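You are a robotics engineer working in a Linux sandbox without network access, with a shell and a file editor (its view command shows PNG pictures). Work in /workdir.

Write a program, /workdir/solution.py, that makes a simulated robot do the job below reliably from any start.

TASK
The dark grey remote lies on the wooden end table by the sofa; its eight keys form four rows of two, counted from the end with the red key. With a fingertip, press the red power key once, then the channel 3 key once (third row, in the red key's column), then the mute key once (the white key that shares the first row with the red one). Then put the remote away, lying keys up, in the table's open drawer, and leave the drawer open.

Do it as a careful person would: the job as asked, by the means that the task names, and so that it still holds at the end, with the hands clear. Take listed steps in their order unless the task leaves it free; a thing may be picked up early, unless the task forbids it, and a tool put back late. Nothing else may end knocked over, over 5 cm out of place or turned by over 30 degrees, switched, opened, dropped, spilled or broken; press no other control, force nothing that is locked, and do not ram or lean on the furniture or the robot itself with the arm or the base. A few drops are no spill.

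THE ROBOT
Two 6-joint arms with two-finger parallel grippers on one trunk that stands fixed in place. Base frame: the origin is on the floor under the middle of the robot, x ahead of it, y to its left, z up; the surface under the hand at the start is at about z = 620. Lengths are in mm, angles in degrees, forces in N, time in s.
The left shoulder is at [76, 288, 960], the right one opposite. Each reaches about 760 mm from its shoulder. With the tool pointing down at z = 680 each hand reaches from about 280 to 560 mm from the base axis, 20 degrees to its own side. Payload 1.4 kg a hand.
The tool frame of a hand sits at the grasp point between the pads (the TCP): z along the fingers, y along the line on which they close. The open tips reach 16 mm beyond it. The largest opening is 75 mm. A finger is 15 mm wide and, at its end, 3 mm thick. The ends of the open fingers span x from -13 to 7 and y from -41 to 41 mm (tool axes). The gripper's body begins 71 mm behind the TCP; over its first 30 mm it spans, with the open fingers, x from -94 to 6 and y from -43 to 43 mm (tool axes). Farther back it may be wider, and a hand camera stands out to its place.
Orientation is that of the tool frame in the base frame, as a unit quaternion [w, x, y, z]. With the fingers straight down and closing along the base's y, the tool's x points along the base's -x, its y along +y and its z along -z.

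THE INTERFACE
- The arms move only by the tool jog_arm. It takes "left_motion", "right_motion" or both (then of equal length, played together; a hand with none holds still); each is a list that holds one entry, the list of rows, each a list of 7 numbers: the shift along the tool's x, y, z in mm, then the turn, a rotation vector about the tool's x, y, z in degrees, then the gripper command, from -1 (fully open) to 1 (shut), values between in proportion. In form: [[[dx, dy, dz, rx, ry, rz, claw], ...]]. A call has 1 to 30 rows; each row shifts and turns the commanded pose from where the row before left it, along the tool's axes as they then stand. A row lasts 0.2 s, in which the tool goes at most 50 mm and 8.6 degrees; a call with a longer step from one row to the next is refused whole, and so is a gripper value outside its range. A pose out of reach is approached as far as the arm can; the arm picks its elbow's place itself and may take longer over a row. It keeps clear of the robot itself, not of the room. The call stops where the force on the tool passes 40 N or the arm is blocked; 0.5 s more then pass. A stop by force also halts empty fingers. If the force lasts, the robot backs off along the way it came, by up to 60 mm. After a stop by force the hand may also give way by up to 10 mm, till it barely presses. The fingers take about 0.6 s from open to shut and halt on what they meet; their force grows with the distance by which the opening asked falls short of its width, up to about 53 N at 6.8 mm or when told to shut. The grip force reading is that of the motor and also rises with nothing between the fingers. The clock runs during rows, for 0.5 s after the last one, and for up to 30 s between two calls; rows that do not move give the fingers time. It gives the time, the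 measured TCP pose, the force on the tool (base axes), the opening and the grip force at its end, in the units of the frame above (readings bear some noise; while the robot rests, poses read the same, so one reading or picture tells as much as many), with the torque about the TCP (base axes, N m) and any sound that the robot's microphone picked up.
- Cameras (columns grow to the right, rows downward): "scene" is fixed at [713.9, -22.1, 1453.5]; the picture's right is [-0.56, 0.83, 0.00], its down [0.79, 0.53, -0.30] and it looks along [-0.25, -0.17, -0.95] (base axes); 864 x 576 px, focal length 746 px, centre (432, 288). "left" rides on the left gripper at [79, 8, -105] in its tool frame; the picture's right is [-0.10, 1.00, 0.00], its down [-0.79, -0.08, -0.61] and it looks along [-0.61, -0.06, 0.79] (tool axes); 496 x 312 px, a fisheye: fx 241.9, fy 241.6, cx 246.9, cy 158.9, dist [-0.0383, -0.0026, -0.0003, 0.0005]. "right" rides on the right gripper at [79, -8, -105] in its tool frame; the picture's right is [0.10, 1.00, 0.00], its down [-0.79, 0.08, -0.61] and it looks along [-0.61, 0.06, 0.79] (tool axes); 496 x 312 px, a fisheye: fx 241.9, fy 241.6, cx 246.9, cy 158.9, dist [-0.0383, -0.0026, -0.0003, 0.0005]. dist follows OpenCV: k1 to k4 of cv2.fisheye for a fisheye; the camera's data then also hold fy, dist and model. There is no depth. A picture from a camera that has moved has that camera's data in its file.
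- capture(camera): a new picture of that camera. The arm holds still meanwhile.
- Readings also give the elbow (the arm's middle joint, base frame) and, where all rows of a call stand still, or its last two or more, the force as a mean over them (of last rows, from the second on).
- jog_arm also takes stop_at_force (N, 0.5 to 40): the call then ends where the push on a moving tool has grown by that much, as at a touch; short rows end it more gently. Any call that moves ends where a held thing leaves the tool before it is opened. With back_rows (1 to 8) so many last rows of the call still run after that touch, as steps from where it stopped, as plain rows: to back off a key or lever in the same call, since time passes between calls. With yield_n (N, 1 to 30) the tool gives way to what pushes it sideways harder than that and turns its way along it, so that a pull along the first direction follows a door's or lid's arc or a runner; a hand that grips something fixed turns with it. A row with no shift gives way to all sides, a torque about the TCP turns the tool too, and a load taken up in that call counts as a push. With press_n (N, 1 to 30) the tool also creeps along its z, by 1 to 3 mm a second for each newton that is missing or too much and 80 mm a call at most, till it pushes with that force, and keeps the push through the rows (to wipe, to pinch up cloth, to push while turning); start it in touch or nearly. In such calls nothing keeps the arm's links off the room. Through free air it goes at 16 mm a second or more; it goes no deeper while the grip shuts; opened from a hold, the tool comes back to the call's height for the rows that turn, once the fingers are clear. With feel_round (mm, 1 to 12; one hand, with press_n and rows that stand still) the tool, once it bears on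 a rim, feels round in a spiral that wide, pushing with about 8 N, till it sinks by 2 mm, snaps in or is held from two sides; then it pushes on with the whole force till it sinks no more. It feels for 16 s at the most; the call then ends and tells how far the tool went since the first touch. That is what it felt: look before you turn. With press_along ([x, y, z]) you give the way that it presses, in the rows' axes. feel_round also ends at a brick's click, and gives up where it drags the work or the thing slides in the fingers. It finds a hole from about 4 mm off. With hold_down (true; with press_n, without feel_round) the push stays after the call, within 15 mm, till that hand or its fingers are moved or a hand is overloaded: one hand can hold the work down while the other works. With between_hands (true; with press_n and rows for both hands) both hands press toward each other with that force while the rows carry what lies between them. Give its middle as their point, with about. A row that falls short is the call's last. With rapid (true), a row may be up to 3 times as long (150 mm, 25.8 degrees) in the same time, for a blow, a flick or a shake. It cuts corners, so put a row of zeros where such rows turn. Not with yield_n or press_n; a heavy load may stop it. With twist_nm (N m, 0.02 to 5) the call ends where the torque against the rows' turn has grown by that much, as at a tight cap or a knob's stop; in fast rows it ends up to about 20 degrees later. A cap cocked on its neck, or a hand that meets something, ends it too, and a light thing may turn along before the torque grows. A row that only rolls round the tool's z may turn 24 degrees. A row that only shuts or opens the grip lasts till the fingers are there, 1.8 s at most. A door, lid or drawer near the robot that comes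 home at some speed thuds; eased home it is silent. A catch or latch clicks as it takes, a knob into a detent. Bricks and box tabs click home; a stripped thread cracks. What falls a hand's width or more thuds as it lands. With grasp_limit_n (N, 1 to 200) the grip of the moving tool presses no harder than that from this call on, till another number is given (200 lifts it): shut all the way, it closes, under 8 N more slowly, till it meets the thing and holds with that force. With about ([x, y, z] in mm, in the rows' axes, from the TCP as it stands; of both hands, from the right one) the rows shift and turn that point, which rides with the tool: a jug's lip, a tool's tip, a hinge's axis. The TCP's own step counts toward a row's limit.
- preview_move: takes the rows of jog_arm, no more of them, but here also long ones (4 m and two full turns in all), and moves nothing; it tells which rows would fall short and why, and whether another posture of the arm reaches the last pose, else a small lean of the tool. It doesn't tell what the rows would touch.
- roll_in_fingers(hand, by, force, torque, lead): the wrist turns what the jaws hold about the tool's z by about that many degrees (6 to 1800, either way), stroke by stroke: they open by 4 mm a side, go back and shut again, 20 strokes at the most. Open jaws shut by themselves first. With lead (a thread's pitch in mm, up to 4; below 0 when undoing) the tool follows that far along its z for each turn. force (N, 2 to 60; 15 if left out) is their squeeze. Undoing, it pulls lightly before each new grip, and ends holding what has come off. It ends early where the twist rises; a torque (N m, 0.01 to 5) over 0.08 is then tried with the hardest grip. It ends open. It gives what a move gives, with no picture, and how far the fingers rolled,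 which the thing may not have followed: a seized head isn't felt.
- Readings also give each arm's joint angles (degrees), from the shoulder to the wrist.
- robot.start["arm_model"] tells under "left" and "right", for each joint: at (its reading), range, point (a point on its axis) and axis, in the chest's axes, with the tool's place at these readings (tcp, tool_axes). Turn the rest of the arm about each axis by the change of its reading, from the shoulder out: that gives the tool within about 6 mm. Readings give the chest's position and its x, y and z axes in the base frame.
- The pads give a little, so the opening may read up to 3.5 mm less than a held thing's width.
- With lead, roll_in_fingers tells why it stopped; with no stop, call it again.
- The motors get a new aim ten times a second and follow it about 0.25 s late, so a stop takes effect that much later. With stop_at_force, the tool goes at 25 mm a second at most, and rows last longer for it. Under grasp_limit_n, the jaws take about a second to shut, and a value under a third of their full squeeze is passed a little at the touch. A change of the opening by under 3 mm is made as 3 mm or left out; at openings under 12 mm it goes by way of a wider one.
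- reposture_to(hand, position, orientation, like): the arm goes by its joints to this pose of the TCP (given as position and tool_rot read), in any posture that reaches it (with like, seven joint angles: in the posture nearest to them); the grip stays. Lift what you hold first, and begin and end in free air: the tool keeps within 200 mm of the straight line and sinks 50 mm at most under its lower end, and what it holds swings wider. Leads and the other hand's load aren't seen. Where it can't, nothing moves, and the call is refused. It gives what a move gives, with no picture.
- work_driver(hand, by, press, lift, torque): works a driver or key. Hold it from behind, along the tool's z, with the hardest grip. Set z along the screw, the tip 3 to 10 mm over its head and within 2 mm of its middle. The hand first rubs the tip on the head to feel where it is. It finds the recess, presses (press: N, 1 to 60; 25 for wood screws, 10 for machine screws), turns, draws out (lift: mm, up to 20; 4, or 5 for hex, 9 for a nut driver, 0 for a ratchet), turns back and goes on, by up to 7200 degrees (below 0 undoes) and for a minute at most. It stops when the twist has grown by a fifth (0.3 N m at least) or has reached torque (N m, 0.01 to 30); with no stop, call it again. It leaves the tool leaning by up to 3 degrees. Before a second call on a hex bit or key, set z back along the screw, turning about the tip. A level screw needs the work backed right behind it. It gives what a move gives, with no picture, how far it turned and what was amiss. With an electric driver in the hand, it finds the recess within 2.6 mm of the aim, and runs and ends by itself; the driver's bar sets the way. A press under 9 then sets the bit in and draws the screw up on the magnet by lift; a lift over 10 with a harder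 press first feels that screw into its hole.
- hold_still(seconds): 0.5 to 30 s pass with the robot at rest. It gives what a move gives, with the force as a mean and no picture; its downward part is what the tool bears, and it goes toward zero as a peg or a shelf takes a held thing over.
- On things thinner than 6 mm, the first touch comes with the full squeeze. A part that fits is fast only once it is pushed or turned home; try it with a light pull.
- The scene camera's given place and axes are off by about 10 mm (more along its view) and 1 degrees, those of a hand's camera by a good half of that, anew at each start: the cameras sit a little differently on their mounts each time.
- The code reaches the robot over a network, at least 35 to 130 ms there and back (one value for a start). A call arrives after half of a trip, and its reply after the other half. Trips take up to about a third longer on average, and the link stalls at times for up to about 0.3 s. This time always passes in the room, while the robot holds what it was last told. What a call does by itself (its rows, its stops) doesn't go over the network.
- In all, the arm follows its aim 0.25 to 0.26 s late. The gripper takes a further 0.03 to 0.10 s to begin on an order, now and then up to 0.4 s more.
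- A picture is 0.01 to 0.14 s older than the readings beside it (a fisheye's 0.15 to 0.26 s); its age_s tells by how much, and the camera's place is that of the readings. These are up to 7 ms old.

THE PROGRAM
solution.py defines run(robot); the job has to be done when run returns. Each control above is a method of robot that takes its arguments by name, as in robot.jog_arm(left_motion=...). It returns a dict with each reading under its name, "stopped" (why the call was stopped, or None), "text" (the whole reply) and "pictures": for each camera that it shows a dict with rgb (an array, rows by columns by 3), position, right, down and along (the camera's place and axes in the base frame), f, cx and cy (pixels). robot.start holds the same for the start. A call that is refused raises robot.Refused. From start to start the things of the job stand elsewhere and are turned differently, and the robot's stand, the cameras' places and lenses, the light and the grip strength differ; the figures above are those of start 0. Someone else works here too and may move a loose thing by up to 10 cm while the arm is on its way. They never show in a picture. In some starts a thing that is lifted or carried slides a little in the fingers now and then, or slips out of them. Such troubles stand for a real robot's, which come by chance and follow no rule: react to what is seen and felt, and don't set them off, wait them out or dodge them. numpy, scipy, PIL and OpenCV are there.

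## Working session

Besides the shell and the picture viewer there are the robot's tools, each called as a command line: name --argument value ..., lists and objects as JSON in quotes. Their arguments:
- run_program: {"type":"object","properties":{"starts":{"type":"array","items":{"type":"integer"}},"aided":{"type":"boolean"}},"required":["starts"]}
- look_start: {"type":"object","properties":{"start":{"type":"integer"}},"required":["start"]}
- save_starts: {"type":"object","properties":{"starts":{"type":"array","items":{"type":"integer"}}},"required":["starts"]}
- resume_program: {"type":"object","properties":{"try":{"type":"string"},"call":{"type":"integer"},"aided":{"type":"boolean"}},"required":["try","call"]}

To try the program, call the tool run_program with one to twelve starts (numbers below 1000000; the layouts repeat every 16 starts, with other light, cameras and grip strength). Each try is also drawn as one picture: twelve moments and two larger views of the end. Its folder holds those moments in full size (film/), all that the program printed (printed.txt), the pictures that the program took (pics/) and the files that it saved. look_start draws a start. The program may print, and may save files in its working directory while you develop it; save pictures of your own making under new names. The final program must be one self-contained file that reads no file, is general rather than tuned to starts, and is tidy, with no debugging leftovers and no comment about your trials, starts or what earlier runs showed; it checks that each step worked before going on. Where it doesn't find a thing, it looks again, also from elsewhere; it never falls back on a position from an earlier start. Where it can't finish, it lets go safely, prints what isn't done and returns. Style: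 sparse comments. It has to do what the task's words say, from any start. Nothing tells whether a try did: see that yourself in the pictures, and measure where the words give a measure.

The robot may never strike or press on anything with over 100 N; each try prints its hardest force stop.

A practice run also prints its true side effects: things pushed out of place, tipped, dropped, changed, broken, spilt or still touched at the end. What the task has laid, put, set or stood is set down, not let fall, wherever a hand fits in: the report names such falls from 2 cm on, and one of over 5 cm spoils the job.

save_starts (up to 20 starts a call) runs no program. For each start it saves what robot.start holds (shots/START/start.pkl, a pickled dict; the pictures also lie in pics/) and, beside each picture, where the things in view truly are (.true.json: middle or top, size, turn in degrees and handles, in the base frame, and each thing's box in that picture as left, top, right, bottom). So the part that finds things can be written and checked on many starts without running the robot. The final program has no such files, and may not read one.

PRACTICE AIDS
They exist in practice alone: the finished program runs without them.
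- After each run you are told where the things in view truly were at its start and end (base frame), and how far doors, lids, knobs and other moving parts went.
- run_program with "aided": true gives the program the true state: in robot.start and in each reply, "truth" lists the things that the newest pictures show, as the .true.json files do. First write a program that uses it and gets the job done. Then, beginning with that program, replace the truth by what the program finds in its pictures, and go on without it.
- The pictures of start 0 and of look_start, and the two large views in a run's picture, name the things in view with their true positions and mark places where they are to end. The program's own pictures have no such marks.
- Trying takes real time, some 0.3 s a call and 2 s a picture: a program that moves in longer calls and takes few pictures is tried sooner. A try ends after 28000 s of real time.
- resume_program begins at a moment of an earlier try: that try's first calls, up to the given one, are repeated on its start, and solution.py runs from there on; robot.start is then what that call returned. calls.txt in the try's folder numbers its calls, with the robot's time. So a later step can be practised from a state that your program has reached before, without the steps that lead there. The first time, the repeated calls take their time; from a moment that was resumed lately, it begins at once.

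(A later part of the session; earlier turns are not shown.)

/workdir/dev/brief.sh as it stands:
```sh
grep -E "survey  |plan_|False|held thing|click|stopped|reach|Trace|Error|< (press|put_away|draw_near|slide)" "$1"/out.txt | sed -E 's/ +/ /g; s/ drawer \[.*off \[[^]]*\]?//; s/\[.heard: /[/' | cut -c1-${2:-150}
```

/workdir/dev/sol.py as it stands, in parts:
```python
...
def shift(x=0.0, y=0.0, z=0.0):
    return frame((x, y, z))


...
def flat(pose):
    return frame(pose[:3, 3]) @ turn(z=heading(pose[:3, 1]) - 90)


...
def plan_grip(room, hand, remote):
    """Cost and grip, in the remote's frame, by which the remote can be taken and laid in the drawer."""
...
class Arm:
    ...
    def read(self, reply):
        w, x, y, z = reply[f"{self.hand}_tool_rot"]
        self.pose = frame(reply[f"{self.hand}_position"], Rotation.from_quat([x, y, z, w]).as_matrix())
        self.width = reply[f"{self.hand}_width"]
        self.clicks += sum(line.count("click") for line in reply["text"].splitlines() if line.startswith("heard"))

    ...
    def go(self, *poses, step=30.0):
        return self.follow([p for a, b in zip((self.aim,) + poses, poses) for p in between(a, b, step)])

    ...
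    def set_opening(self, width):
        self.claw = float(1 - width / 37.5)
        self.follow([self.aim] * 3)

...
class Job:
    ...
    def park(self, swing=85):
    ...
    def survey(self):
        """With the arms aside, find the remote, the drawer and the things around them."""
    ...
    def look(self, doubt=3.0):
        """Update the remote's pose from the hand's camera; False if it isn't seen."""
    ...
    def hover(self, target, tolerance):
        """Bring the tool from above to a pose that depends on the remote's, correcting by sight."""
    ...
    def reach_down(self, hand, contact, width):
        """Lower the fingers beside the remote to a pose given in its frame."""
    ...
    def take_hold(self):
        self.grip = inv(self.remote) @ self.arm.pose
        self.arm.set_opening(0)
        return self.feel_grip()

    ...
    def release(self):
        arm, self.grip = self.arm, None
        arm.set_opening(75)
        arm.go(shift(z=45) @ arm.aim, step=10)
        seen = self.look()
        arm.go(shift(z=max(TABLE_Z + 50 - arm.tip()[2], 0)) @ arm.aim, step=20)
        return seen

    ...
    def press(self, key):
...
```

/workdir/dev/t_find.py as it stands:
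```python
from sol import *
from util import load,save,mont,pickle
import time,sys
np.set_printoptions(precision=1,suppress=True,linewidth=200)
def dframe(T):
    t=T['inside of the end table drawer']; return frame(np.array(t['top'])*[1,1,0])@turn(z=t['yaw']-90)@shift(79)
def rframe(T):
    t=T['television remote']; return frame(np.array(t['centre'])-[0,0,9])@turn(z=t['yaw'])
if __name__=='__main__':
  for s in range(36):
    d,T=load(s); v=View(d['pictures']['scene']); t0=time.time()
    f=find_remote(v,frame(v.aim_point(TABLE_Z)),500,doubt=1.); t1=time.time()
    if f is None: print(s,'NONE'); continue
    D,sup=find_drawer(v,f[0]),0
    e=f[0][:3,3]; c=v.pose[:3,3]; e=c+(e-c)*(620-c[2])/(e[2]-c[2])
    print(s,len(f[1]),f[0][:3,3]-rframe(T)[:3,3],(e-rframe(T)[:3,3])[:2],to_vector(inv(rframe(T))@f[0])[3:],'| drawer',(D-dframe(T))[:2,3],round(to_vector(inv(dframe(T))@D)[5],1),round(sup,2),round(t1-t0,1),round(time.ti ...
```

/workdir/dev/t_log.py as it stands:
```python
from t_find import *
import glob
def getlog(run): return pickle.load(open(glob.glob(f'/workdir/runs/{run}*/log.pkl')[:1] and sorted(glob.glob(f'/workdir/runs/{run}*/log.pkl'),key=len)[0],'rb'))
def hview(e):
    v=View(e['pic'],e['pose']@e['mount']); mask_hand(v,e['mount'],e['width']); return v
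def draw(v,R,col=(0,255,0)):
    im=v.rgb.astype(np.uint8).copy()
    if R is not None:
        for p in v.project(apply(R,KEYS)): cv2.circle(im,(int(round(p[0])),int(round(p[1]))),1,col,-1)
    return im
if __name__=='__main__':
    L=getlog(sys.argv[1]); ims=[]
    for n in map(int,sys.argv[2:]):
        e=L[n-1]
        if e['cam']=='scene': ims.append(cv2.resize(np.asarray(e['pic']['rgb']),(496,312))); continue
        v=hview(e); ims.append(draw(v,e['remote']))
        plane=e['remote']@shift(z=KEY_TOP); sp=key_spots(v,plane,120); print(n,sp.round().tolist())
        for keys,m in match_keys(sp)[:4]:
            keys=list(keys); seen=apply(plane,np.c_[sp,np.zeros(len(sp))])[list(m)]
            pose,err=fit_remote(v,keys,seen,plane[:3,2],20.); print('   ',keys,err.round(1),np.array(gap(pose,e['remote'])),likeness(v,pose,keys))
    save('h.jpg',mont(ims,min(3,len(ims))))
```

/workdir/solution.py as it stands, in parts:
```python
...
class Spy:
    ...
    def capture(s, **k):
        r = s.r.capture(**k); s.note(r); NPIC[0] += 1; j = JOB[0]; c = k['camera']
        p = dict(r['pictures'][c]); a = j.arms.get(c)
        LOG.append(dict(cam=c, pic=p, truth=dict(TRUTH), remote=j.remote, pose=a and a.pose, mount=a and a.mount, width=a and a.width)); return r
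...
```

run_program --starts '[111,112,115,118,121,126]'

```text
start 111: the program ran to its end; ended at 145 s after 97 calls; force stops 0; side effects: none; picture: runs/013_start111/film.png
truly, at the start (base frame, mm): remote power key middle [500.0, 237.0, 641.0], slid to -0.0 (shut 0.0, open 2.0); remote channel three key middle [433.0, 246.0, 641.0], slid to -0.0 (shut 0.0, open 2.0); remote mute key middle [497.0, 211.0, 641.0], slid to -0.0 (shut 0.0, open 2.0); television remote middle [437.0, 232.0, 629.0], turned -97.0 degrees; inside of the end table drawer top [555.0, 135.0, 466.0], turned 0.0 degrees; remote back key middle [399.0, 250.0, 641.0], slid to -0.0 (shut 0.0, open 2.0); remote next key middle [396.0, 224.0, 641.0], slid to -0.0 (shut 0.0, open 2.0); remote channel four key middle [430.0, 220.0, 641.0], slid to -0.0 (shut 0.0, open 2.0); remote channel one key middle [466.0, 241.0, 641.0], slid to -0.0 (shut 0.0, open 2.0); rooted pothos cutting middle [535.0, 604.0, 727.0], turned -90.0 degrees; remote channel two key middle [463.0, 216.0, 641.0], slid to -0.0 (shut 0.0, open 2.0); cutting jar middle [535.0, 605.0, 673.0], turned -90.0 degrees; paper tissue middle [635.0, 405.0, 736.0], turned 27.0 degrees; jet brooch middle [570.0, 534.0, 628.0], turned -60.0 degrees; tissue box middle [635.0, 405.0, 655.0], turned 27.0 degrees
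truly, at the end (base frame, mm): remote power key middle [604.0, 25.0, 487.0], slid to -0.0 (shut 0.0, open 2.0); remote channel three key middle [554.0, 71.0, 487.0], slid to -0.0 (shut 0.0, open 2.0); remote mute key middle [587.0, 6.0, 487.0], slid to -0.0 (shut 0.0, open 2.0); television remote middle [549.0, 57.0, 475.0], turned -132.0 degrees; inside of the end table drawer top [555.0, 135.0, 466.0], turned 0.0 degrees
truly, parts that move: remote power key slides from 0 (shut) to 2 (open) mm: -0 at the start, -0 to 2 on the way, -0 at the end; remote channel three key slides from 0 (shut) to 2 (open) mm: -0 at the start, -0 to 2 on the way, -0 at the end; remote mute key slides from 0 (shut) to 2 (open) mm: -0 at the start, -0 to 2 on the way, -0 at the end; remote back key slides from 0 (shut) to 2 (open) mm: -0 at the start, -0 to -0 on the way, -0 at the end; remote next key slides from 0 (shut) to 2 (open) mm: -0 at the start, -0 to -0 on the way, -0 at the end; remote channel four key slides from 0 (shut) to 2 (open) mm: -0 at the start, -0 to -0 on the way, -0 at the end; remote channel one key slides from 0 (shut) to 2 (open) mm: -0 at the start, -0 to -0 on the way, -0 at the end; remote channel two key slides from 0 (shut) to 2 (open) mm: -0 at the start, -0 to -0 on the way, -0 at the end
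Done: press the power key
Done: press the channel 3 key
Done: press the mute key
Done: lay the remote keys up in the drawer

start 112: the program ran to its end; ended at 145 s after 96 calls; force stops 0; side effects: none; picture: runs/013_start112/film.png
truly, at the start (base frame, mm): remote power key middle [612.0, -200.0, 641.0], slid to -0.0 (shut 0.0, open 2.0); remote channel three key middle [660.0, -153.0, 641.0], slid to -0.0 (shut 0.0, open 2.0); remote mute key middle [593.0, -182.0, 641.0], slid to -0.0 (shut 0.0, open 2.0); television remote middle [647.0, -148.0, 629.0], turned 134.0 degrees; inside of the end table drawer top [410.0, -134.0, 466.0], turned -135.0 degrees; paper tissue middle [544.0, -382.0, 736.0], turned -108.0 degrees; tissue box middle [544.0, -382.0, 655.0], turned -108.0 degrees; end table drawer middle [368.0, -92.0, 501.0], slid to 310.0 (shut 0.0, open 315.0); remote channel two key middle [618.0, -158.0, 641.0], slid to -0.0 (shut 0.0, open 2.0); remote channel four key middle [642.0, -134.0, 641.0], slid to -0.0 (shut 0.0, open 2.0); remote channel one key middle [636.0, -177.0, 641.0], slid to -0.0 (shut 0.0, open 2.0); remote next key middle [667.0, -111.0, 641.0], slid to -0.0 (shut 0.0, open 2.0); remote back key middle [685.0, -129.0, 641.0], slid to -0.0 (shut 0.0, open 2.0)
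truly, at the end (base frame, mm): remote power key middle [314.0, -126.0, 487.0], slid to -0.0 (shut 0.0, open 2.0); remote channel three key middle [363.0, -78.0, 487.0], slid to -0.0 (shut 0.0, open 2.0); remote mute key middle [296.0, -107.0, 487.0], slid to -0.0 (shut 0.0, open 2.0); television remote middle [350.0, -73.0, 475.0], turned 134.0 degrees; inside of the end table drawer top [410.0, -134.0, 466.0], turned -135.0 degrees
truly, parts that move: remote power key slides from 0 (shut) to 2 (open) mm: -0 at the start, -0 to 2 on the way, -0 at the end; remote channel three key slides from 0 (shut) to 2 (open) mm: -0 at the start, -0 to 2 on the way, -0 at the end; remote mute key slides from 0 (shut) to 2 (open) mm: -0 at the start, -0 to 2 on the way, -0 at the end; end table drawer slides from 0 (shut) to 315 (open) mm: 310 at the start, 310 to 310 on the way, 310 at the end; remote channel two key slides from 0 (shut) to 2 (open) mm: -0 at the start, -0 to -0 on the way, -0 at the end; remote channel four key slides from 0 (shut) to 2 (open) mm: -0 at the start, -0 to -0 on the way, -0 at the end; remote channel one key slides from 0 (shut) to 2 (open) mm: -0 at the start, -0 to -0 on the way, -0 at the end; remote next key slides from 0 (shut) to 2 (open) mm: -0 at the start, -0 to -0 on the way, -0 at the end
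Done: press the power key
Done: press the channel 3 key
Done: press the mute key
Done: lay the remote keys up in the drawer

start 115: the program ran to its end; ended at 300 s after 192 calls; force stops 0; side effects: none; picture: runs/013_start115/film.png
truly, at the start (base frame, mm): remote power key middle [569.0, -90.0, 641.0], slid to -0.0 (shut 0.0, open 2.0); remote channel three key middle [598.0, -152.0, 641.0], slid to -0.0 (shut 0.0, open 2.0); remote mute key middle [593.0, -79.0, 641.0], slid to -0.0 (shut 0.0, open 2.0); television remote middle [607.0, -141.0, 629.0], turned 25.0 degrees; inside of the end table drawer top [410.0, -134.0, 466.0], turned -135.0 degrees; paper tissue middle [544.0, -382.0, 736.0], turned -108.0 degrees; tissue box middle [544.0, -382.0, 655.0], turned -108.0 degrees; remote back key middle [613.0, -182.0, 641.0], slid to -0.0 (shut 0.0, open 2.0); remote channel one key middle [584.0, -121.0, 641.0], slid to -0.0 (shut 0.0, open 2.0); remote next key middle [636.0, -171.0, 641.0], slid to -0.0 (shut 0.0, open 2.0); remote channel four key middle [622.0, -141.0, 641.0], slid to -0.0 (shut 0.0, open 2.0); remote channel two key middle [607.0, -110.0, 641.0], slid to -0.0 (shut 0.0, open 2.0); rooted pothos cutting middle [756.0, -452.0, 727.0], turned 135.0 degrees; cutting jar middle [757.0, -453.0, 673.0], turned 135.0 degrees; end table drawer middle [368.0, -92.0, 501.0], slid to 310.0 (shut 0.0, open 315.0)
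truly, at the end (base frame, mm): remote power key middle [330.0, -125.0, 487.0], slid to -0.0 (shut 0.0, open 2.0); remote channel three key middle [385.0, -86.0, 487.0], slid to -0.0 (shut 0.0, open 2.0); remote mute key middle [315.0, -104.0, 487.0], slid to -0.0 (shut 0.0, open 2.0); television remote middle [373.0, -79.0, 475.0], turned 125.0 degrees; inside of the end table drawer top [410.0, -134.0, 466.0], turned -135.0 degrees
truly, parts that move: remote power key slides from 0 (shut) to 2 (open) mm: -0 at the start, -0 to 2 on the way, -0 at the end; remote channel three key slides from 0 (shut) to 2 (open) mm: -0 at the start, -0 to 2 on the way, -0 at the end; remote mute key slides from 0 (shut) to 2 (open) mm: -0 at the start, -0 to 2 on the way, -0 at the end; remote back key slides from 0 (shut) to 2 (open) mm: -0 at the start, -0 to -0 on the way, -0 at the end; remote channel one key slides from 0 (shut) to 2 (open) mm: -0 at the start, -0 to -0 on the way, -0 at the end; remote next key slides from 0 (shut) to 2 (open) mm: -0 at the start, -0 to -0 on the way, -0 at the end; remote channel four key slides from 0 (shut) to 2 (open) mm: -0 at the start, -0 to -0 on the way, -0 at the end; remote channel two key slides from 0 (shut) to 2 (open) mm: -0 at the start, -0 to -0 on the way, -0 at the end
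Done: press the power key
Done: press the channel 3 key
Done: press the mute key
Done: lay the remote keys up in the drawer

start 118: the program ran to its end; ended at 138 s after 91 calls; force stops 0; side effects: none; picture: runs/013_start118/film.png
truly, at the start (base frame, mm): remote power key middle [701.0, -193.0, 641.0], slid to -0.0 (shut 0.0, open 2.0); remote channel three key middle [640.0, -162.0, 641.0], slid to -0.0 (shut 0.0, open 2.0); remote mute key middle [689.0, -216.0, 641.0], slid to -0.0 (shut 0.0, open 2.0); television remote middle [639.0, -177.0, 629.0], turned -116.0 degrees; inside of the end table drawer top [410.0, -134.0, 466.0], turned -135.0 degrees; paper tissue middle [544.0, -382.0, 736.0], turned -108.0 degrees; tissue box middle [544.0, -382.0, 655.0], turned -108.0 degrees; remote next key middle [598.0, -171.0, 641.0], slid to -0.0 (shut 0.0, open 2.0); remote channel four key middle [628.0, -186.0, 641.0], slid to -0.0 (shut 0.0, open 2.0); remote back key middle [609.0, -147.0, 641.0], slid to -0.0 (shut 0.0, open 2.0); remote channel two key middle [659.0, -201.0, 641.0], slid to -0.0 (shut 0.0, open 2.0); remote channel one key middle [670.0, -178.0, 641.0], slid to -0.0 (shut 0.0, open 2.0); jet brooch middle [682.0, -428.0, 628.0], turned 165.0 degrees
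truly, at the end (base frame, mm): remote power key middle [363.0, -14.0, 487.0], slid to -0.0 (shut 0.0, open 2.0); remote channel three key middle [313.0, -61.0, 487.0], slid to -0.0 (shut 0.0, open 2.0); remote mute key middle [381.0, -33.0, 487.0], slid to -0.0 (shut 0.0, open 2.0); television remote middle [327.0, -66.0, 475.0], turned -47.0 degrees; inside of the end table drawer top [410.0, -134.0, 466.0], turned -135.0 degrees
truly, parts that move: remote power key slides from 0 (shut) to 2 (open) mm: -0 at the start, -0 to 2 on the way, -0 at the end; remote channel three key slides from 0 (shut) to 2 (open) mm: -0 at the start, -0 to 2 on the way, -0 at the end; remote mute key slides from 0 (shut) to 2 (open) mm: -0 at the start, -0 to 2 on the way, -0 at the end; remote next key slides from 0 (shut) to 2 (open) mm: -0 at the start, -0 to -0 on the way, -0 at the end; remote channel four key slides from 0 (shut) to 2 (open) mm: -0 at the start, -0 to -0 on the way, -0 at the end; remote back key slides from 0 (shut) to 2 (open) mm: -0 at the start, -0 to -0 on the way, -0 at the end; remote channel two key slides from 0 (shut) to 2 (open) mm: -0 at the start, -0 to -0 on the way, -0 at the end; remote channel one key slides from 0 (shut) to 2 (open) mm: -0 at the start, -0 to -0 on the way, -0 at the end
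Done: press the power key
Done: press the channel 3 key
Done: press the mute key
Done: lay the remote keys up in the drawer

start 121: the program ran to its end; ended at 106 s after 68 calls; force stops 0; side effects: none; picture: runs/013_start121/film.png
truly, at the start (base frame, mm): remote power key middle [284.0, 282.0, 641.0], slid to -0.0 (shut 0.0, open 2.0); remote channel three key middle [350.0, 299.0, 641.0], slid to -0.0 (shut 0.0, open 2.0); remote mute key middle [278.0, 307.0, 641.0], slid to -0.0 (shut 0.0, open 2.0); television remote middle [341.0, 310.0, 629.0], turned 105.0 degrees; inside of the end table drawer top [505.0, 85.0, 466.0], turned 0.0 degrees; remote channel two key middle [311.0, 316.0, 641.0], slid to -0.0 (shut 0.0, open 2.0); remote channel one key middle [317.0, 290.0, 641.0], slid to -0.0 (shut 0.0, open 2.0); remote channel four key middle [344.0, 324.0, 641.0], slid to -0.0 (shut 0.0, open 2.0); remote next key middle [376.0, 333.0, 641.0], slid to -0.0 (shut 0.0, open 2.0); remote back key middle [383.0, 308.0, 641.0], slid to -0.0 (shut 0.0, open 2.0); rooted pothos cutting middle [485.0, 554.0, 727.0], turned -90.0 degrees; paper tissue middle [585.0, 355.0, 736.0], turned 27.0 degrees; cutting jar middle [485.0, 555.0, 673.0], turned -90.0 degrees; jet brooch middle [520.0, 485.0, 628.0], turned -60.0 degrees; tissue box middle [585.0, 355.0, 655.0], turned 27.0 degrees; end table drawer middle [505.0, 25.0, 501.0], slid to 310.0 (shut 0.0, open 315.0)
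truly, at the end (base frame, mm): remote power key middle [431.0, 35.0, 487.0], slid to -0.0 (shut 0.0, open 2.0); remote channel three key middle [481.0, -11.0, 487.0], slid to -0.0 (shut 0.0, open 2.0); remote mute key middle [449.0, 54.0, 487.0], slid to -0.0 (shut 0.0, open 2.0); television remote middle [485.0, 2.0, 475.0], turned 47.0 degrees; inside of the end table drawer top [505.0, 85.0, 466.0], turned 0.0 degrees
truly, parts that move: remote power key slides from 0 (shut) to 2 (open) mm: -0 at the start, -0 to 2 on the way, -0 at the end; remote channel three key slides from 0 (shut) to 2 (open) mm: -0 at the start, -0 to 2 on the way, -0 at the end; remote mute key slides from 0 (shut) to 2 (open) mm: -0 at the start, -0 to 2 on the way, -0 at the end; remote channel two key slides from 0 (shut) to 2 (open) mm: -0 at the start, -0 to -0 on the way, -0 at the end; remote channel one key slides from 0 (shut) to 2 (open) mm: -0 at the start, -0 to -0 on the way, -0 at the end; remote channel four key slides from 0 (shut) to 2 (open) mm: -0 at the start, -0 to -0 on the way, -0 at the end; remote next key slides from 0 (shut) to 2 (open) mm: -0 at the start, -0 to -0 on the way, -0 at the end; remote back key slides from 0 (shut) to 2 (open) mm: -0 at the start, -0 to -0 on the way, -0 at the end
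Done: press the power key
Done: press the channel 3 key
Done: press the mute key
Done: lay the remote keys up in the drawer

start 126: the program ran to its end; ended at 116 s after 72 calls; force stops 0; side effects: none; picture: runs/013_start126/film.png
truly, at the start (base frame, mm): remote power key middle [334.0, 200.0, 641.0], slid to -0.0 (shut 0.0, open 2.0); remote channel three key middle [360.0, 262.0, 641.0], slid to -0.0 (shut 0.0, open 2.0); remote mute key middle [310.0, 210.0, 641.0], slid to -0.0 (shut 0.0, open 2.0); television remote middle [346.0, 262.0, 629.0], turned 157.0 degrees; inside of the end table drawer top [505.0, 85.0, 466.0], turned 0.0 degrees; remote next key middle [350.0, 304.0, 641.0], slid to -0.0 (shut 0.0, open 2.0); remote channel four key middle [336.0, 273.0, 641.0], slid to -0.0 (shut 0.0, open 2.0); remote back key middle [373.0, 294.0, 641.0], slid to -0.0 (shut 0.0, open 2.0); remote channel two key middle [323.0, 241.0, 641.0], slid to -0.0 (shut 0.0, open 2.0); rooted pothos cutting middle [485.0, 554.0, 727.0], turned -90.0 degrees; remote channel one key middle [347.0, 231.0, 641.0], slid to -0.0 (shut 0.0, open 2.0); paper tissue middle [585.0, 355.0, 736.0], turned 27.0 degrees; cutting jar middle [485.0, 555.0, 673.0], turned -90.0 degrees; jet brooch middle [520.0, 485.0, 628.0], turned -60.0 degrees; tissue box middle [585.0, 355.0, 655.0], turned 27.0 degrees
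truly, at the end (base frame, mm): remote power key middle [452.0, 48.0, 487.0], slid to -0.0 (shut 0.0, open 2.0); remote channel three key middle [510.0, 11.0, 487.0], slid to -0.0 (shut 0.0, open 2.0); remote mute key middle [467.0, 70.0, 487.0], slid to -0.0 (shut 0.0, open 2.0); television remote middle [512.0, 26.0, 475.0], turned 57.0 degrees; inside of the end table drawer top [505.0, 85.0, 466.0], turned 0.0 degrees
truly, parts that move: remote power key slides from 0 (shut) to 2 (open) mm: -0 at the start, -0 to 2 on the way, -0 at the end; remote channel three key slides from 0 (shut) to 2 (open) mm: -0 at the start, -0 to 2 on the way, -0 at the end; remote mute key slides from 0 (shut) to 2 (open) mm: -0 at the start, -0 to 2 on the way, -0 at the end; remote next key slides from 0 (shut) to 2 (open) mm: -0 at the start, -0 to -0 on the way, -0 at the end; remote channel four key slides from 0 (shut) to 2 (open) mm: -0 at the start, -0 to -0 on the way, -0 at the end; remote back key slides from 0 (shut) to 2 (open) mm: -0 at the start, -0 to -0 on the way, -0 at the end; remote channel two key slides from 0 (shut) to 2 (open) mm: -0 at the start, -0 to -0 on the way, -0 at the end; remote channel one key slides from 0 (shut) to 2 (open) mm: -0 at the start, -0 to -0 on the way, -0 at the end
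Done: press the power key
Done: press the channel 3 key
Done: press the mute key
Done: lay the remote keys up in the drawer
```

```bash
cd /workdir/runs; for d in 013_*; do echo "== $d"; sh ../dev/brief.sh $d 170 | grep -v "press True\|> reach_down\|left inf\|right inf"; done
```

```text
== 013_start111
 9.7 < survey [449.7 225.1 620. ] h-96 s0.0 
 31.4 jog left 10 [504.4, 231.2, 655.8] [-4.2, 0.2, 9.2] 0.0 [click']
 42.4 jog left 9 [431.6, 237.2, 656.1] [-2.8, 1.0, 7.9] 0.0 [click']
 54.6 jog left 11 [498.7, 203.1, 655.9] [-1.4, -0.5, 8.8] 0.0 [click']
 63.9 < survey [449.6 225.2 620. ] h-96 s0.0 
 63.9 plan_grip left 13.7 at 12 pitch -35 lean 0
 80.4 < reach_down True 
 83.7 jog left 4 [447.6, 227.8, 667.4] [2.1, -1.1, -4.6] 56.2 [click, click']
 83.7 < look False #21 [435.7 231.3 648.5] h-99 s2.8 tip [ 1.2 18.3 3.8] zax [ 1.1 32.9] trail [-5.3 -1.4 -3.5] w56.2 
 83.7 plan_carry 8.4 h30 n15 spot [ 0. -30. 466.] h-45 s0.0 abs [537.9 59.3 466. ] drawer [567.9 59.8 0. ] h-89 s0.0
 85.1 jog left 15 [446.8, 228.5, 667.7] [0.1, 0.0, 0.8] 0.0 stopped in row 1 (left hand): the held thing left the tool; the commanded pose is now the measured one ['stopp
 85.1 < carry False 
 88.3 < look False #22 [435.7 231.3 648.5] h-99 s2.8 tip [-1.3 18.9 46.3] zax [ 1.5 32.8] trail [ 0.8 0. -2.7] w75.0 
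 89.6 < put_away False 
 97.5 < survey [443.5 224.2 620. ] h-95 s0.0 
 97.5 plan_grip left 13.5 at 12 pitch -35 lean 0
 115.3 < reach_down True 
 118.5 plan_carry 9.2 h30 n15 spot [ 0. -30. 466.] h-45 s0.0 abs [537.4 59.5 466. ] drawer [567.4 60.1 0. ] h-89 s0.0
 135.8 < put_away True 
== 013_start112
 9.6 < survey [ 641.5 -134.9 620. ] h-225 s0.0 
 9.6 plan_slide right 9.9 w75 at [ 2.1 70.6] pitch -21 lean -8 to [ 500.1 -163.3 620. ] h-225 s0.0
 32.7 < reach_down True 
 42.5 < slide_nearer True 
 50.4 < survey [ 504.2 -168.1 620. ] h-224 s0.0 
 66.5 jog right 10 [475.8, -232.0, 655.6] [-0.1, 0.3, 8.5] 0.0 [click']
 76.3 jog right 11 [523.3, -181.1, 656.1] [1.9, 0.5, 8.3] 0.0 [click']
 89.0 jog right 12 [453.7, -213.5, 655.8] [-1.1, -0.1, 8.3] 0.0 [click']
 97.9 < survey [ 504.2 -168.1 620. ] h-224 s0.0 
 97.9 plan_grip right 0.9 at 1 pitch -7 lean -0
 115.6 < reach_down True 
 119.2 plan_carry 0.8 h30 n11 spot [ 15. 0. 466.] h0 s0.0 abs [340.3 -70.1 466. ] drawer [351.1 -80.6 0. ] h-224 s0.0
 136.5 < put_away True 
== 013_start115
 10.1 < survey [ 628.4 -144.7 620. ] h27 s0.0 
 10.1 plan_slide right 27.2 w0 at [41.2 4. ] pitch -0 lean -30 to [ 601.6 -158.2 620. ] h27 s0.0
 37.2 < reach_down True 
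 39.0 < slide_nearer True 
 52.0 < survey [ 601. -156. 620.] h27 s0.0 
 52.0 plan_slide right 8.7 w75 at [-2.1 37.6] pitch -21 lean 8 to [ 482.1 -214.9 620. ] h-243 s0.0
 76.7 < reach_down True 
 88.5 < slide_nearer True 
 96.2 < survey [ 507. -215.3 620. ] h-245 s0.0 
 118.2 jog right 9 [432.1, -240.4, 654.2] [-1.4, -0.3, 7.5] 0.0 [click']
 125.8 jog right 9 [493.8, -212.0, 654.1] [-1.2, -0.7, 7.8] 0.0 [click']
 135.9 jog right 9 [419.2, -215.2, 654.1] [-3.2, -1.5, 9.0] 0.0 [click']
 147.2 < survey [ 506.7 -215.4 620. ] h-245 s0.0 
 147.2 plan_grip right 2.5 at 23 pitch -14 lean -0
 168.6 < reach_down True 
 173.0 jog right 4 [462.3, -213.2, 663.6] [-0.9, 0.8, 0.0] 0.0 stopped in row 4 (right hand): the held thing left the tool; the commanded pose is now the measured one ['s
 173.0 < pick_up False 
 177.6 < put_away False 
 185.4 < survey [ 498.1 -216.1 620. ] h-246 s0.0 
 185.4 plan_grip right 1.9 at 23 pitch -14 lean -0
 202.6 < reach_down True 
 206.4 plan_carry 0.9 h30 n10 spot [ 0. -15. 466.] h-30 s0.0 abs [364.6 -66.8 466. ] drawer [354.2 -77.6 0. ] h-224 s0.0
 209.1 jog right 10 [407.8, -155.7, 672.1] [-0.4, 0.2, -0.3] 0.0 stopped in row 5 (right hand): the held thing left the tool; the commanded pose is now the measured one [
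 209.1 < carry False 
 213.7 < put_away False 
 221.7 < survey [ 474.3 -203.1 620. ] h-249 s0.0 
 221.7 plan_grip right 0.8 at -1 pitch -0 lean 0
 236.8 < reach_down True 
 240.5 jog right 4 [453.5, -194.4, 658.4] [0.1, -0.5, -0.8] 0.0 stopped in row 4 (right hand): the held thing left the tool; the commanded pose is now the measured one ['
 240.5 < pick_up False 
 244.9 < put_away False 
 253.0 < survey [ 470.1 -207.3 620. ] h-250 s0.0 
 253.0 plan_grip right 0.8 at -1 pitch -0 lean 0
 270.1 < reach_down True 
 273.5 plan_carry 0.9 h30 n9 spot [ 0. 0. 466.] h-15 s0.0 abs [353.7 -77.2 466. ] drawer [353.7 -77.2 0. ] h-224 s0.0
 291.3 < put_away True 
== 013_start118
 9.3 < survey [ 646.8 -189.8 620. ] h-116 s0.0 
 9.3 plan_slide right 6.8 w75 at [ 1. -39.4] pitch -28 lean 4 to [ 459.2 -253.1 620. ] h-41 s0.0
 31.6 < reach_down True 
 42.5 < slide_nearer True 
 51.6 < survey [ 461.2 -255.3 620. ] h-41 s0.0 
 67.4 jog right 10 [484.9, -187.6, 653.3] [-0.1, -0.3, 9.5] 0.0 [click']
 77.5 jog right 10 [438.5, -240.0, 653.2] [-2.8, -0.8, 9.9] 0.0 [click']
 84.9 jog right 10 [505.6, -205.4, 653.4] [-0.9, -1.3, 7.6] 0.0 [click']
 93.9 < survey [ 461.2 -255.3 620. ] h-41 s0.0 
 93.9 plan_grip right 2.0 at 3 pitch 7 lean -0
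 110.1 < reach_down True 
 113.3 plan_carry 1.1 h30 n12 spot [ 30. 15. 466.] h-180 s0.0 abs [323.8 -68.6 466. ] drawer [355.5 -79.5 0. ] h-226 s0.0
 129.7 < put_away True 
== 013_start121
 9.9 < survey [337.8 316.1 620. ] h-255 s0.0 
 30.1 jog left 9 [284.7, 276.1, 655.4] [-1.2, 0.9, 7.0] 0.0 [click']
 37.5 jog left 10 [352.6, 294.9, 654.8] [-2.2, -1.4, 8.1] 0.0 [click']
 47.3 jog left 12 [277.9, 301.4, 655.1] [-1.2, 0.9, 11.4] 0.0 [click']
 55.6 < survey [337.9 316.1 620. ] h-255 s0.0 
 55.6 plan_grip left 9.8 at -14 pitch -28 lean -0
 71.1 < reach_down True 
 74.5 plan_carry 6.3 h30 n18 spot [ 0. -30. 466.] h-225 s0.0 abs [477.8 6.2 466. ] drawer [507.8 6.5 0. ] h-89 s0.0
 97.3 < put_away True 
== 013_start126
 9.6 < survey [344.6 259.6 620. ] h-203 s0.0 
 30.5 jog left 9 [337.5, 198.2, 654.9] [0.5, 0.4, 5.3] 0.0 [click']
 40.3 jog left 10 [363.4, 263.4, 654.6] [0.2, -0.1, 7.1] 0.0 [click']
 51.6 jog left 3 [306.5, 210.8, 654.6] [-0.8, 0.5, 6.1] 0.0 [click']
 60.2 < survey [344.4 259.7 620. ] h-203 s0.0 
 60.2 plan_grip left 7.0 at 6 pitch -28 lean -0
 60.2 plan_grip right 11.7 at 28 pitch -35 lean -0
 83.0 < reach_down True 
 86.6 plan_carry 5.2 h30 n18 spot [-15. 0. 466.] h-210 s0.0 abs [504.3 25.9 466. ] drawer [504.3 10.9 0. ] h-90 s0.0
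 106.6 < put_away True 
```

```bash
cd /workdir/dev; sed -n '/reach_down True/,/put_away False/p' ../runs/013_start111/out.txt | head -14 | cut -c1-200; grep -B3 -A2 "held thing" ../runs/013_start115/out.txt | cut -c1-170; python3 t_log.py 013_start111 19 20 21 22 >/dev/null; cp h.jpg h1.jpg
```

```text
  80.4    < reach_down True 
  82.1    < look True #20 [439.8 230.3 621.1] h-99 s3.1 tip [ 1.2 18.3  3.8] zax [ 1.1 32.9] trail [-1.5 -2.3  4.3] w55.5 
  83.7    jog left 4 [447.6, 227.8, 667.4] [2.1, -1.1, -4.6] 56.2  ['heard: click, click']
  83.7    < look False #21 [435.7 231.3 648.5] h-99 s2.8 tip [ 1.2 18.3  3.8] zax [ 1.1 32.9] trail [-5.3 -1.4 -3.5] w56.2 
  83.7   < pick_up True 
  83.7   > carry
  83.7    plan_carry 8.4 h30 n15 spot [  0. -30. 466.] h-45 s0.0 abs [537.9  59.3 466. ] drawer [567.9  59.8   0. ] h-89 s0.0
  85.1    jog left 15 [446.8, 228.5, 667.7] [0.1, 0.0, 0.8] 0.0 stopped in row 1 (left hand): the held thing left the tool; the commanded pose is now the measured one ['stopped in row 1 (left hand): t
  85.1   < carry False 
  88.3   < look False #22 [435.7 231.3 648.5] h-99 s2.8 tip [-1.3 18.9 46.3] zax [ 1.5 32.8] trail [ 0.8  0.  -2.7] w75.0 
  89.6   jog left 1 [447.6, 228.5, 710.0] [2.5, -0.7, -2.4] 75.0  
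  89.6  < put_away False 
 115.3    < reach_down True 
 116.9    < look True #29 [433.3 226.9 620.8] h-99 s3.4 tip [ 0.7 16.4  3.9] zax [ 1.3 32.5] trail [ 0.  -1.3  3.7] w55.5 
 168.6     < look True #37 [ 485.9 -206.2  618.9] h-250 s2.5 tip [ 1.  22.3  3.2] zax [  0.  -13.5] trail [ 1.6 -1.8  7.1] w75.0 
 168.6    < reach_down True 
 170.4    < look True #38 [ 485.5 -205.   618.9] h-251 s2.5 tip [-0.3 22.3  3.1] zax [  0.1 -13.5] trail [ 1.6 -1.7  7. ] w55.4 
 173.0    jog right 4 [462.3, -213.2, 663.6] [-0.9, 0.8, 0.0] 0.0 stopped in row 4 (right hand): the held thing left the tool; the commanded pose is now the measured one 
 173.0   < pick_up False 
 176.4   < look True #39 [ 480.7 -204.8  620.1] h-251 s2.3 tip [-1.4 16.4 68.6] zax [ -0.1 -13.1] trail [ 0.8  0.  -4.6] w75.0 
--
 206.4   < pick_up True 
 206.4   > carry
 206.4    plan_carry 0.9 h30 n10 spot [  0. -15. 466.] h-30 s0.0 abs [364.6 -66.8 466. ] drawer [354.2 -77.6   0. ] h-224 s0.0
 209.1    jog right 10 [407.8, -155.7, 672.1] [-0.4, 0.2, -0.3] 0.0 stopped in row 5 (right hand): the held thing left the tool; the commanded pose is now the measured on
 209.1   < carry False 
 212.4   < look True #48 [ 454.  -188.9  619.5] h-254 s2.5 tip [46.1 31.9 79.2] zax [ -0.1 -11. ] trail [-0.2  0.9 -3.5] w75.0 
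--
 236.8     < look True #53 [ 452.9 -192.3  615.1] h-254 s2.6 tip [-1.4  2.7  3.1] zax [-0.  1.] trail [1.5 0.5 6.8] w75.0 
 236.8    < reach_down True 
 238.6    < look True #54 [ 453.5 -194.   615.5] h-255 s2.8 tip [-0.3  2.7  3. ] zax [-0.2  1.2] trail [ 1.8 -0.1  7.1] w55.4 
 240.5    jog right 4 [453.5, -194.4, 658.4] [0.1, -0.5, -0.8] 0.0 stopped in row 4 (right hand): the held thing left the tool; the commanded pose is now the measured one
 240.5   < pick_up False 
 243.8   < look True #55 [ 450.7 -195.4  616.4] h-255 s2.3 tip [-0.3 -1.  66.1] zax [-0.5  1.3] trail [-0.8 -0.1 -5.4] w74.5 
```

View /workdir/dev/h1.jpg

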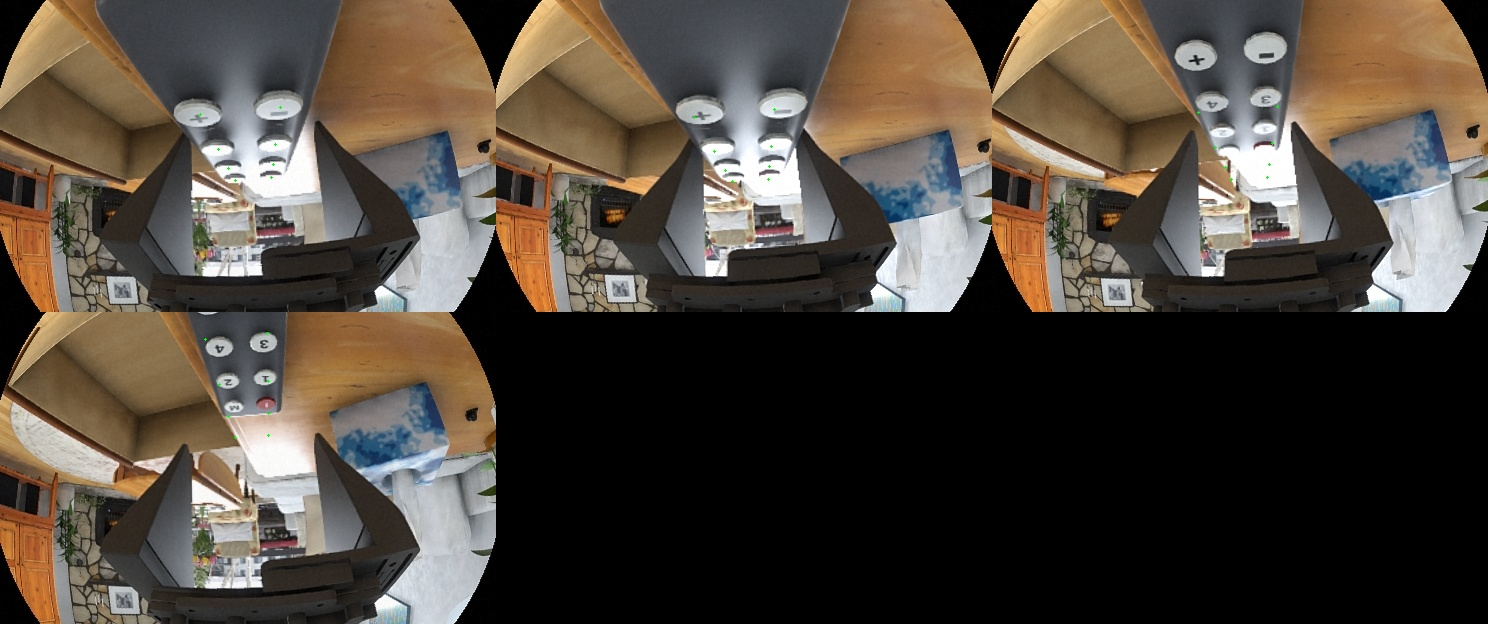

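```bash
cd /workdir/dev; cat > e5.py <<'E'

def run(robot):
    job = Job(robot)
    job.survey()
    hand = "left"
    grip = plan_grip(job.room, hand, job.remote)[1]
    job.reach_down(hand, grip, 75)
    arm = job.arm
    for h in (10, 10, 15, 15, 20, 20, 25, 25, 30, 30, 35, 40):
        job.take_hold()
        z = arm.pose[2, 3]
        arm.go(shift(z=h + 6) @ arm.aim, step=10)
        c = arm.clicks
        arm.set_opening(75)
        print(h, round(arm.pose[2, 3] - z, 1), arm.clicks - c)
        job.grip = None
        job.remote = flat(shift(z=620 - job.remote[2, 3]) @ job.remote)
        job.look(); job.planned = job.remote
        job.hover(lambda: shift(z=30) @ job.remote @ grip, 3.0)
        arm.go(shift(z=-(arm.pose - job.remote @ grip)[2, 3]) @ arm.aim, step=5)
    job.release(); job.park()
    robot.capture(camera="scene")
E
cat sol.py e5.py > ../solution.py
```

```text
(no output)
```

run_program --starts '[4]' --aided true

```text
start 4: the program ran to its end; ended at 179 s after 125 calls; force stops 0; side effects: none; picture: runs/014_start4/film.png
truly, at the start (base frame, mm): remote power key middle [508.0, 309.0, 641.0], slid to -0.0 (shut 0.0, open 2.0); remote channel three key middle [500.0, 376.0, 641.0], slid to -0.0 (shut 0.0, open 2.0); remote mute key middle [483.0, 306.0, 641.0], slid to -0.0 (shut 0.0, open 2.0); television remote middle [488.0, 369.0, 629.0], turned -173.0 degrees; inside of the end table drawer top [385.0, 295.0, 466.0], turned -90.0 degrees; remote channel four key middle [475.0, 373.0, 641.0], slid to -0.0 (shut 0.0, open 2.0); remote channel two key middle [479.0, 339.0, 641.0], slid to -0.0 (shut 0.0, open 2.0); remote next key middle [471.0, 407.0, 641.0], slid to -0.0 (shut 0.0, open 2.0);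 remote channel one key middle [504.0, 343.0, 641.0], slid to -0.0 (shut 0.0, open 2.0); remote back key middle [496.0, 410.0, 641.0], slid to -0.0 (shut 0.0, open 2.0); end table drawer middle [325.0, 295.0, 501.0], slid to 310.0 (shut 0.0, open 315.0); paper tissue middle [655.0, 215.0, 736.0], turned -63.0 degrees; tissue box middle [655.0, 215.0, 655.0], turned -63.0 degrees
truly, at the end (base frame, mm): remote power key middle [542.0, 308.0, 641.0], slid to -0.0 (shut 0.0, open 2.0); remote channel three key middle [535.0, 375.0, 641.0], slid to -0.0 (shut 0.0, open 2.0); remote mute key middle [517.0, 305.0, 641.0], slid to -0.0 (shut 0.0, open 2.0); television remote middle [522.0, 368.0, 629.0], turned -173.0 degrees; inside of the end table drawer top [385.0, 295.0, 466.0], turned -90.0 degrees
truly, parts that move: remote power key slides from 0 (shut) to 2 (open) mm: -0 at the start, -0 to -0 on the way, -0 at the end; remote channel three key slides from 0 (shut) to 2 (open) mm: -0 at the start, -0 to -0 on the way, -0 at the end; remote mute key slides from 0 (shut) to 2 (open) mm: -0 at the start, -0 to -0 on the way, -0 at the end; remote channel four key slides from 0 (shut) to 2 (open) mm: -0 at the start, -0 to -0 on the way, -0 at the end; remote channel two key slides from 0 (shut) to 2 (open) mm: -0 at the start, -0 to -0 on the way, -0 at the end; remote next key slides from 0 (shut) to 2 (open) mm: -0 at the start, -0 to 0.1 on the way, -0 at the end; remote channel one key slides from 0 (shut) to 2 (open) mm: -0 at the start, -0 to -0 on the way, -0 at the end; remote back key slides from 0 (shut) to 2 (open) mm: -0 at the start, -0 to -0 on the way, -0 at the end
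10 13.2 0
10 2.5 0
15 4.7 0
15 2.7 0
20 12.9 0
20 3.0 0
25 4.3 0
25 4.2 0
30 19.8 0
30 21.6 0
35 24.5 0
40 29.8 1
```

```bash
cd /workdir/dev; cat > e6.py <<'E'

def run(robot):
    job = Job(robot)
    job.survey()
    print(job.press(5), job.arm.clicks)
    job.park()
    robot.capture(camera="scene")
E
cat sol.py e6.py > ../solution.py; grep -h "heard" ../runs/014_start4/calls.txt | head -3; tail -3 ../runs/014_start4/calls.txt | cut -c1-200
```

```text
123 175.5 s jog_arm
124 178.7 s jog_arm
125 178.8 s capture
```

run_program --starts '[4]' --aided true

```text
start 4: the program ran to its end; ended at 41 s after 21 calls; force stops 0; side effects: none; picture: runs/015_start4/film.png
truly, at the start (base frame, mm): remote power key middle [508.0, 309.0, 641.0], slid to -0.0 (shut 0.0, open 2.0); remote channel three key middle [500.0, 376.0, 641.0], slid to -0.0 (shut 0.0, open 2.0); remote mute key middle [483.0, 306.0, 641.0], slid to -0.0 (shut 0.0, open 2.0); television remote middle [488.0, 369.0, 629.0], turned -173.0 degrees; inside of the end table drawer top [385.0, 295.0, 466.0], turned -90.0 degrees; remote channel four key middle [475.0, 373.0, 641.0], slid to -0.0 (shut 0.0, open 2.0); remote channel two key middle [479.0, 339.0, 641.0], slid to -0.0 (shut 0.0, open 2.0); remote next key middle [471.0, 407.0, 641.0], slid to -0.0 (shut 0.0, open 2.0); remote channel one key middle [504.0, 343.0, 641.0], slid to -0.0 (shut 0.0, open 2.0); remote back key middle [496.0, 410.0, 641.0], slid to -0.0 (shut 0.0, open 2.0); end table drawer middle [325.0, 295.0, 501.0], slid to 310.0 (shut 0.0, open 315.0); paper tissue middle [655.0, 215.0, 736.0], turned -63.0 degrees; tissue box middle [655.0, 215.0, 655.0], turned -63.0 degrees
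truly, at the end (base frame, mm): remote power key middle [508.0, 309.0, 641.0], slid to -0.0 (shut 0.0, open 2.0); remote channel three key middle [500.0, 376.0, 641.0], slid to -0.0 (shut 0.0, open 2.0); remote mute key middle [483.0, 306.0, 641.0], slid to -0.0 (shut 0.0, open 2.0); television remote middle [488.0, 369.0, 629.0], turned -173.0 degrees; inside of the end table drawer top [385.0, 295.0, 466.0], turned -90.0 degrees
truly, parts that move: remote power key slides from 0 (shut) to 2 (open) mm: -0 at the start, -0 to -0 on the way, -0 at the end; remote channel three key slides from 0 (shut) to 2 (open) mm: -0 at the start, -0 to -0 on the way, -0 at the end; remote mute key slides from 0 (shut) to 2 (open) mm: -0 at the start, -0 to -0 on the way, -0 at the end; remote channel four key slides from 0 (shut) to 2 (open) mm: -0 at the start, -0 to 2 on the way, -0 at the end; remote channel two key slides from 0 (shut) to 2 (open) mm: -0 at the start, -0 to -0 on the way, -0 at the end; remote next key slides from 0 (shut) to 2 (open) mm: -0 at the start, -0 to -0 on the way, -0 at the end; remote channel one key slides from 0 (shut) to 2 (open) mm: -0 at the start, -0 to -0 on the way, -0 at the end; remote back key slides from 0 (shut) to 2 (open) mm: -0 at the start, -0 to -0 on the way, -0 at the end
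True 1
```

```bash
cd /workdir/dev; sed -i 's/for h in (10, 10.*/for h in [42] * 24:/; s/arm.go(shift(z=h + 6) @ arm.aim, step=10)/arm.go(shift(z=h + 10) @ arm.aim, step=10)/' e5.py; python3 - <<'E'
s=open('/workdir/dev/e5.py').read()
s=s.replace("        print(h, round(arm.pose[2, 3] - z, 1), arm.clicks - c)\n","        out.append((round(float(arm.pose[2, 3] - z)), arm.clicks - c))\n").replace("    arm = job.arm\n","    arm = job.arm; out = []; home = arm.aim\n").replace("    job.release(); job.park()","    print(out); job.release(); job.park()")
s=s.replace("arm.go(shift(z=h + 10) @ arm.aim, step=10)","arm.go(shift(z=h + 10) @ home, step=10)").replace("        z = arm.pose[2, 3]\n","        z = home[2, 3] + 4\n")
open('/workdir/dev/e5.py','w').write(s)
E
cat sol.py e5.py > ../solution.py
```

```text
(no output)
```

run_program --starts '[4]' --aided true

```text
start 4: the program ran to its end; ended at 413 s after 298 calls; force stops 0; side effects: tissue tipped; tissue was pushed out of place; remote was dropped, not set down; television remote was let fall 15 cm into its place; picture: runs/016_start4/film.png
truly, at the start (base frame, mm): remote power key middle [508.0, 309.0, 641.0], slid to -0.0 (shut 0.0, open 2.0); remote channel three key middle [500.0, 376.0, 641.0], slid to -0.0 (shut 0.0, open 2.0); remote mute key middle [483.0, 306.0, 641.0], slid to -0.0 (shut 0.0, open 2.0); television remote middle [488.0, 369.0, 629.0], turned -173.0 degrees; inside of the end table drawer top [385.0, 295.0, 466.0], turned -90.0 degrees; remote channel four key middle [475.0, 373.0, 641.0], slid to -0.0 (shut 0.0, open 2.0); remote channel two key middle [479.0, 339.0, 641.0], slid to -0.0 (shut 0.0, open 2.0); remote next key middle [471.0, 407.0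, 641.0], slid to -0.0 (shut 0.0, open 2.0); remote channel one key middle [504.0, 343.0, 641.0], slid to -0.0 (shut 0.0, open 2.0); remote back key middle [496.0, 410.0, 641.0], slid to -0.0 (shut 0.0, open 2.0); end table drawer middle [325.0, 295.0, 501.0], slid to 310.0 (shut 0.0, open 315.0); paper tissue middle [655.0, 215.0, 736.0], turned -63.0 degrees; tissue box middle [655.0, 215.0, 655.0], turned -63.0 degrees
truly, at the end (base frame, mm): remote power key middle [520.0, 325.0, 641.0], slid to -0.0 (shut 0.0, open 2.0); remote channel three key middle [513.0, 393.0, 641.0], slid to -0.0 (shut 0.0, open 2.0); remote mute key middle [494.0, 323.0, 641.0], slid to -0.0 (shut 0.0, open 2.0); television remote middle [501.0, 386.0, 629.0], turned -174.0 degrees; inside of the end table drawer top [385.0, 295.0, 466.0], turned -90.0 degrees
truly, parts that move: remote power key slides from 0 (shut) to 2 (open) mm: -0 at the start, -0 to -0 on the way, -0 at the end; remote channel three key slides from 0 (shut) to 2 (open) mm: -0 at the start, -0 to -0 on the way, -0 at the end; remote mute key slides from 0 (shut) to 2 (open) mm: -0 at the start, -0 to -0 on the way, -0 at the end; remote channel four key slides from 0 (shut) to 2 (open) mm: -0 at the start, -0 to -0 on the way, -0 at the end; remote channel two key slides from 0 (shut) to 2 (open) mm: -0 at the start, -0 to -0 on the way, -0 at the end; remote next key slides from 0 (shut) to 2 (open) mm: -0 at the start, -0 to 0.1 on the way, -0 at the end; remote channel one key slides from 0 (shut) to 2 (open) mm: -0 at the start, -0 to -0 on the way, -0 at the end; remote back key slides from 0 (shut) to 2 (open) mm: -0 at the start, -0 to -0 on the way, -0 at the end
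[(41, 0), (40, 0), (43, 0), (40, 4), (34, 4), (38, 4), (35, 4), (37, 4), (38, 4), (38, 4), (39, 4), (36, 4), (38, 4), (39, 4), (42, 3), (36, 4), (35, 4), (34, 4), (36, 4), (38, 4), (42, 4), (39, 4), (37, 4), (34, 4)]
```

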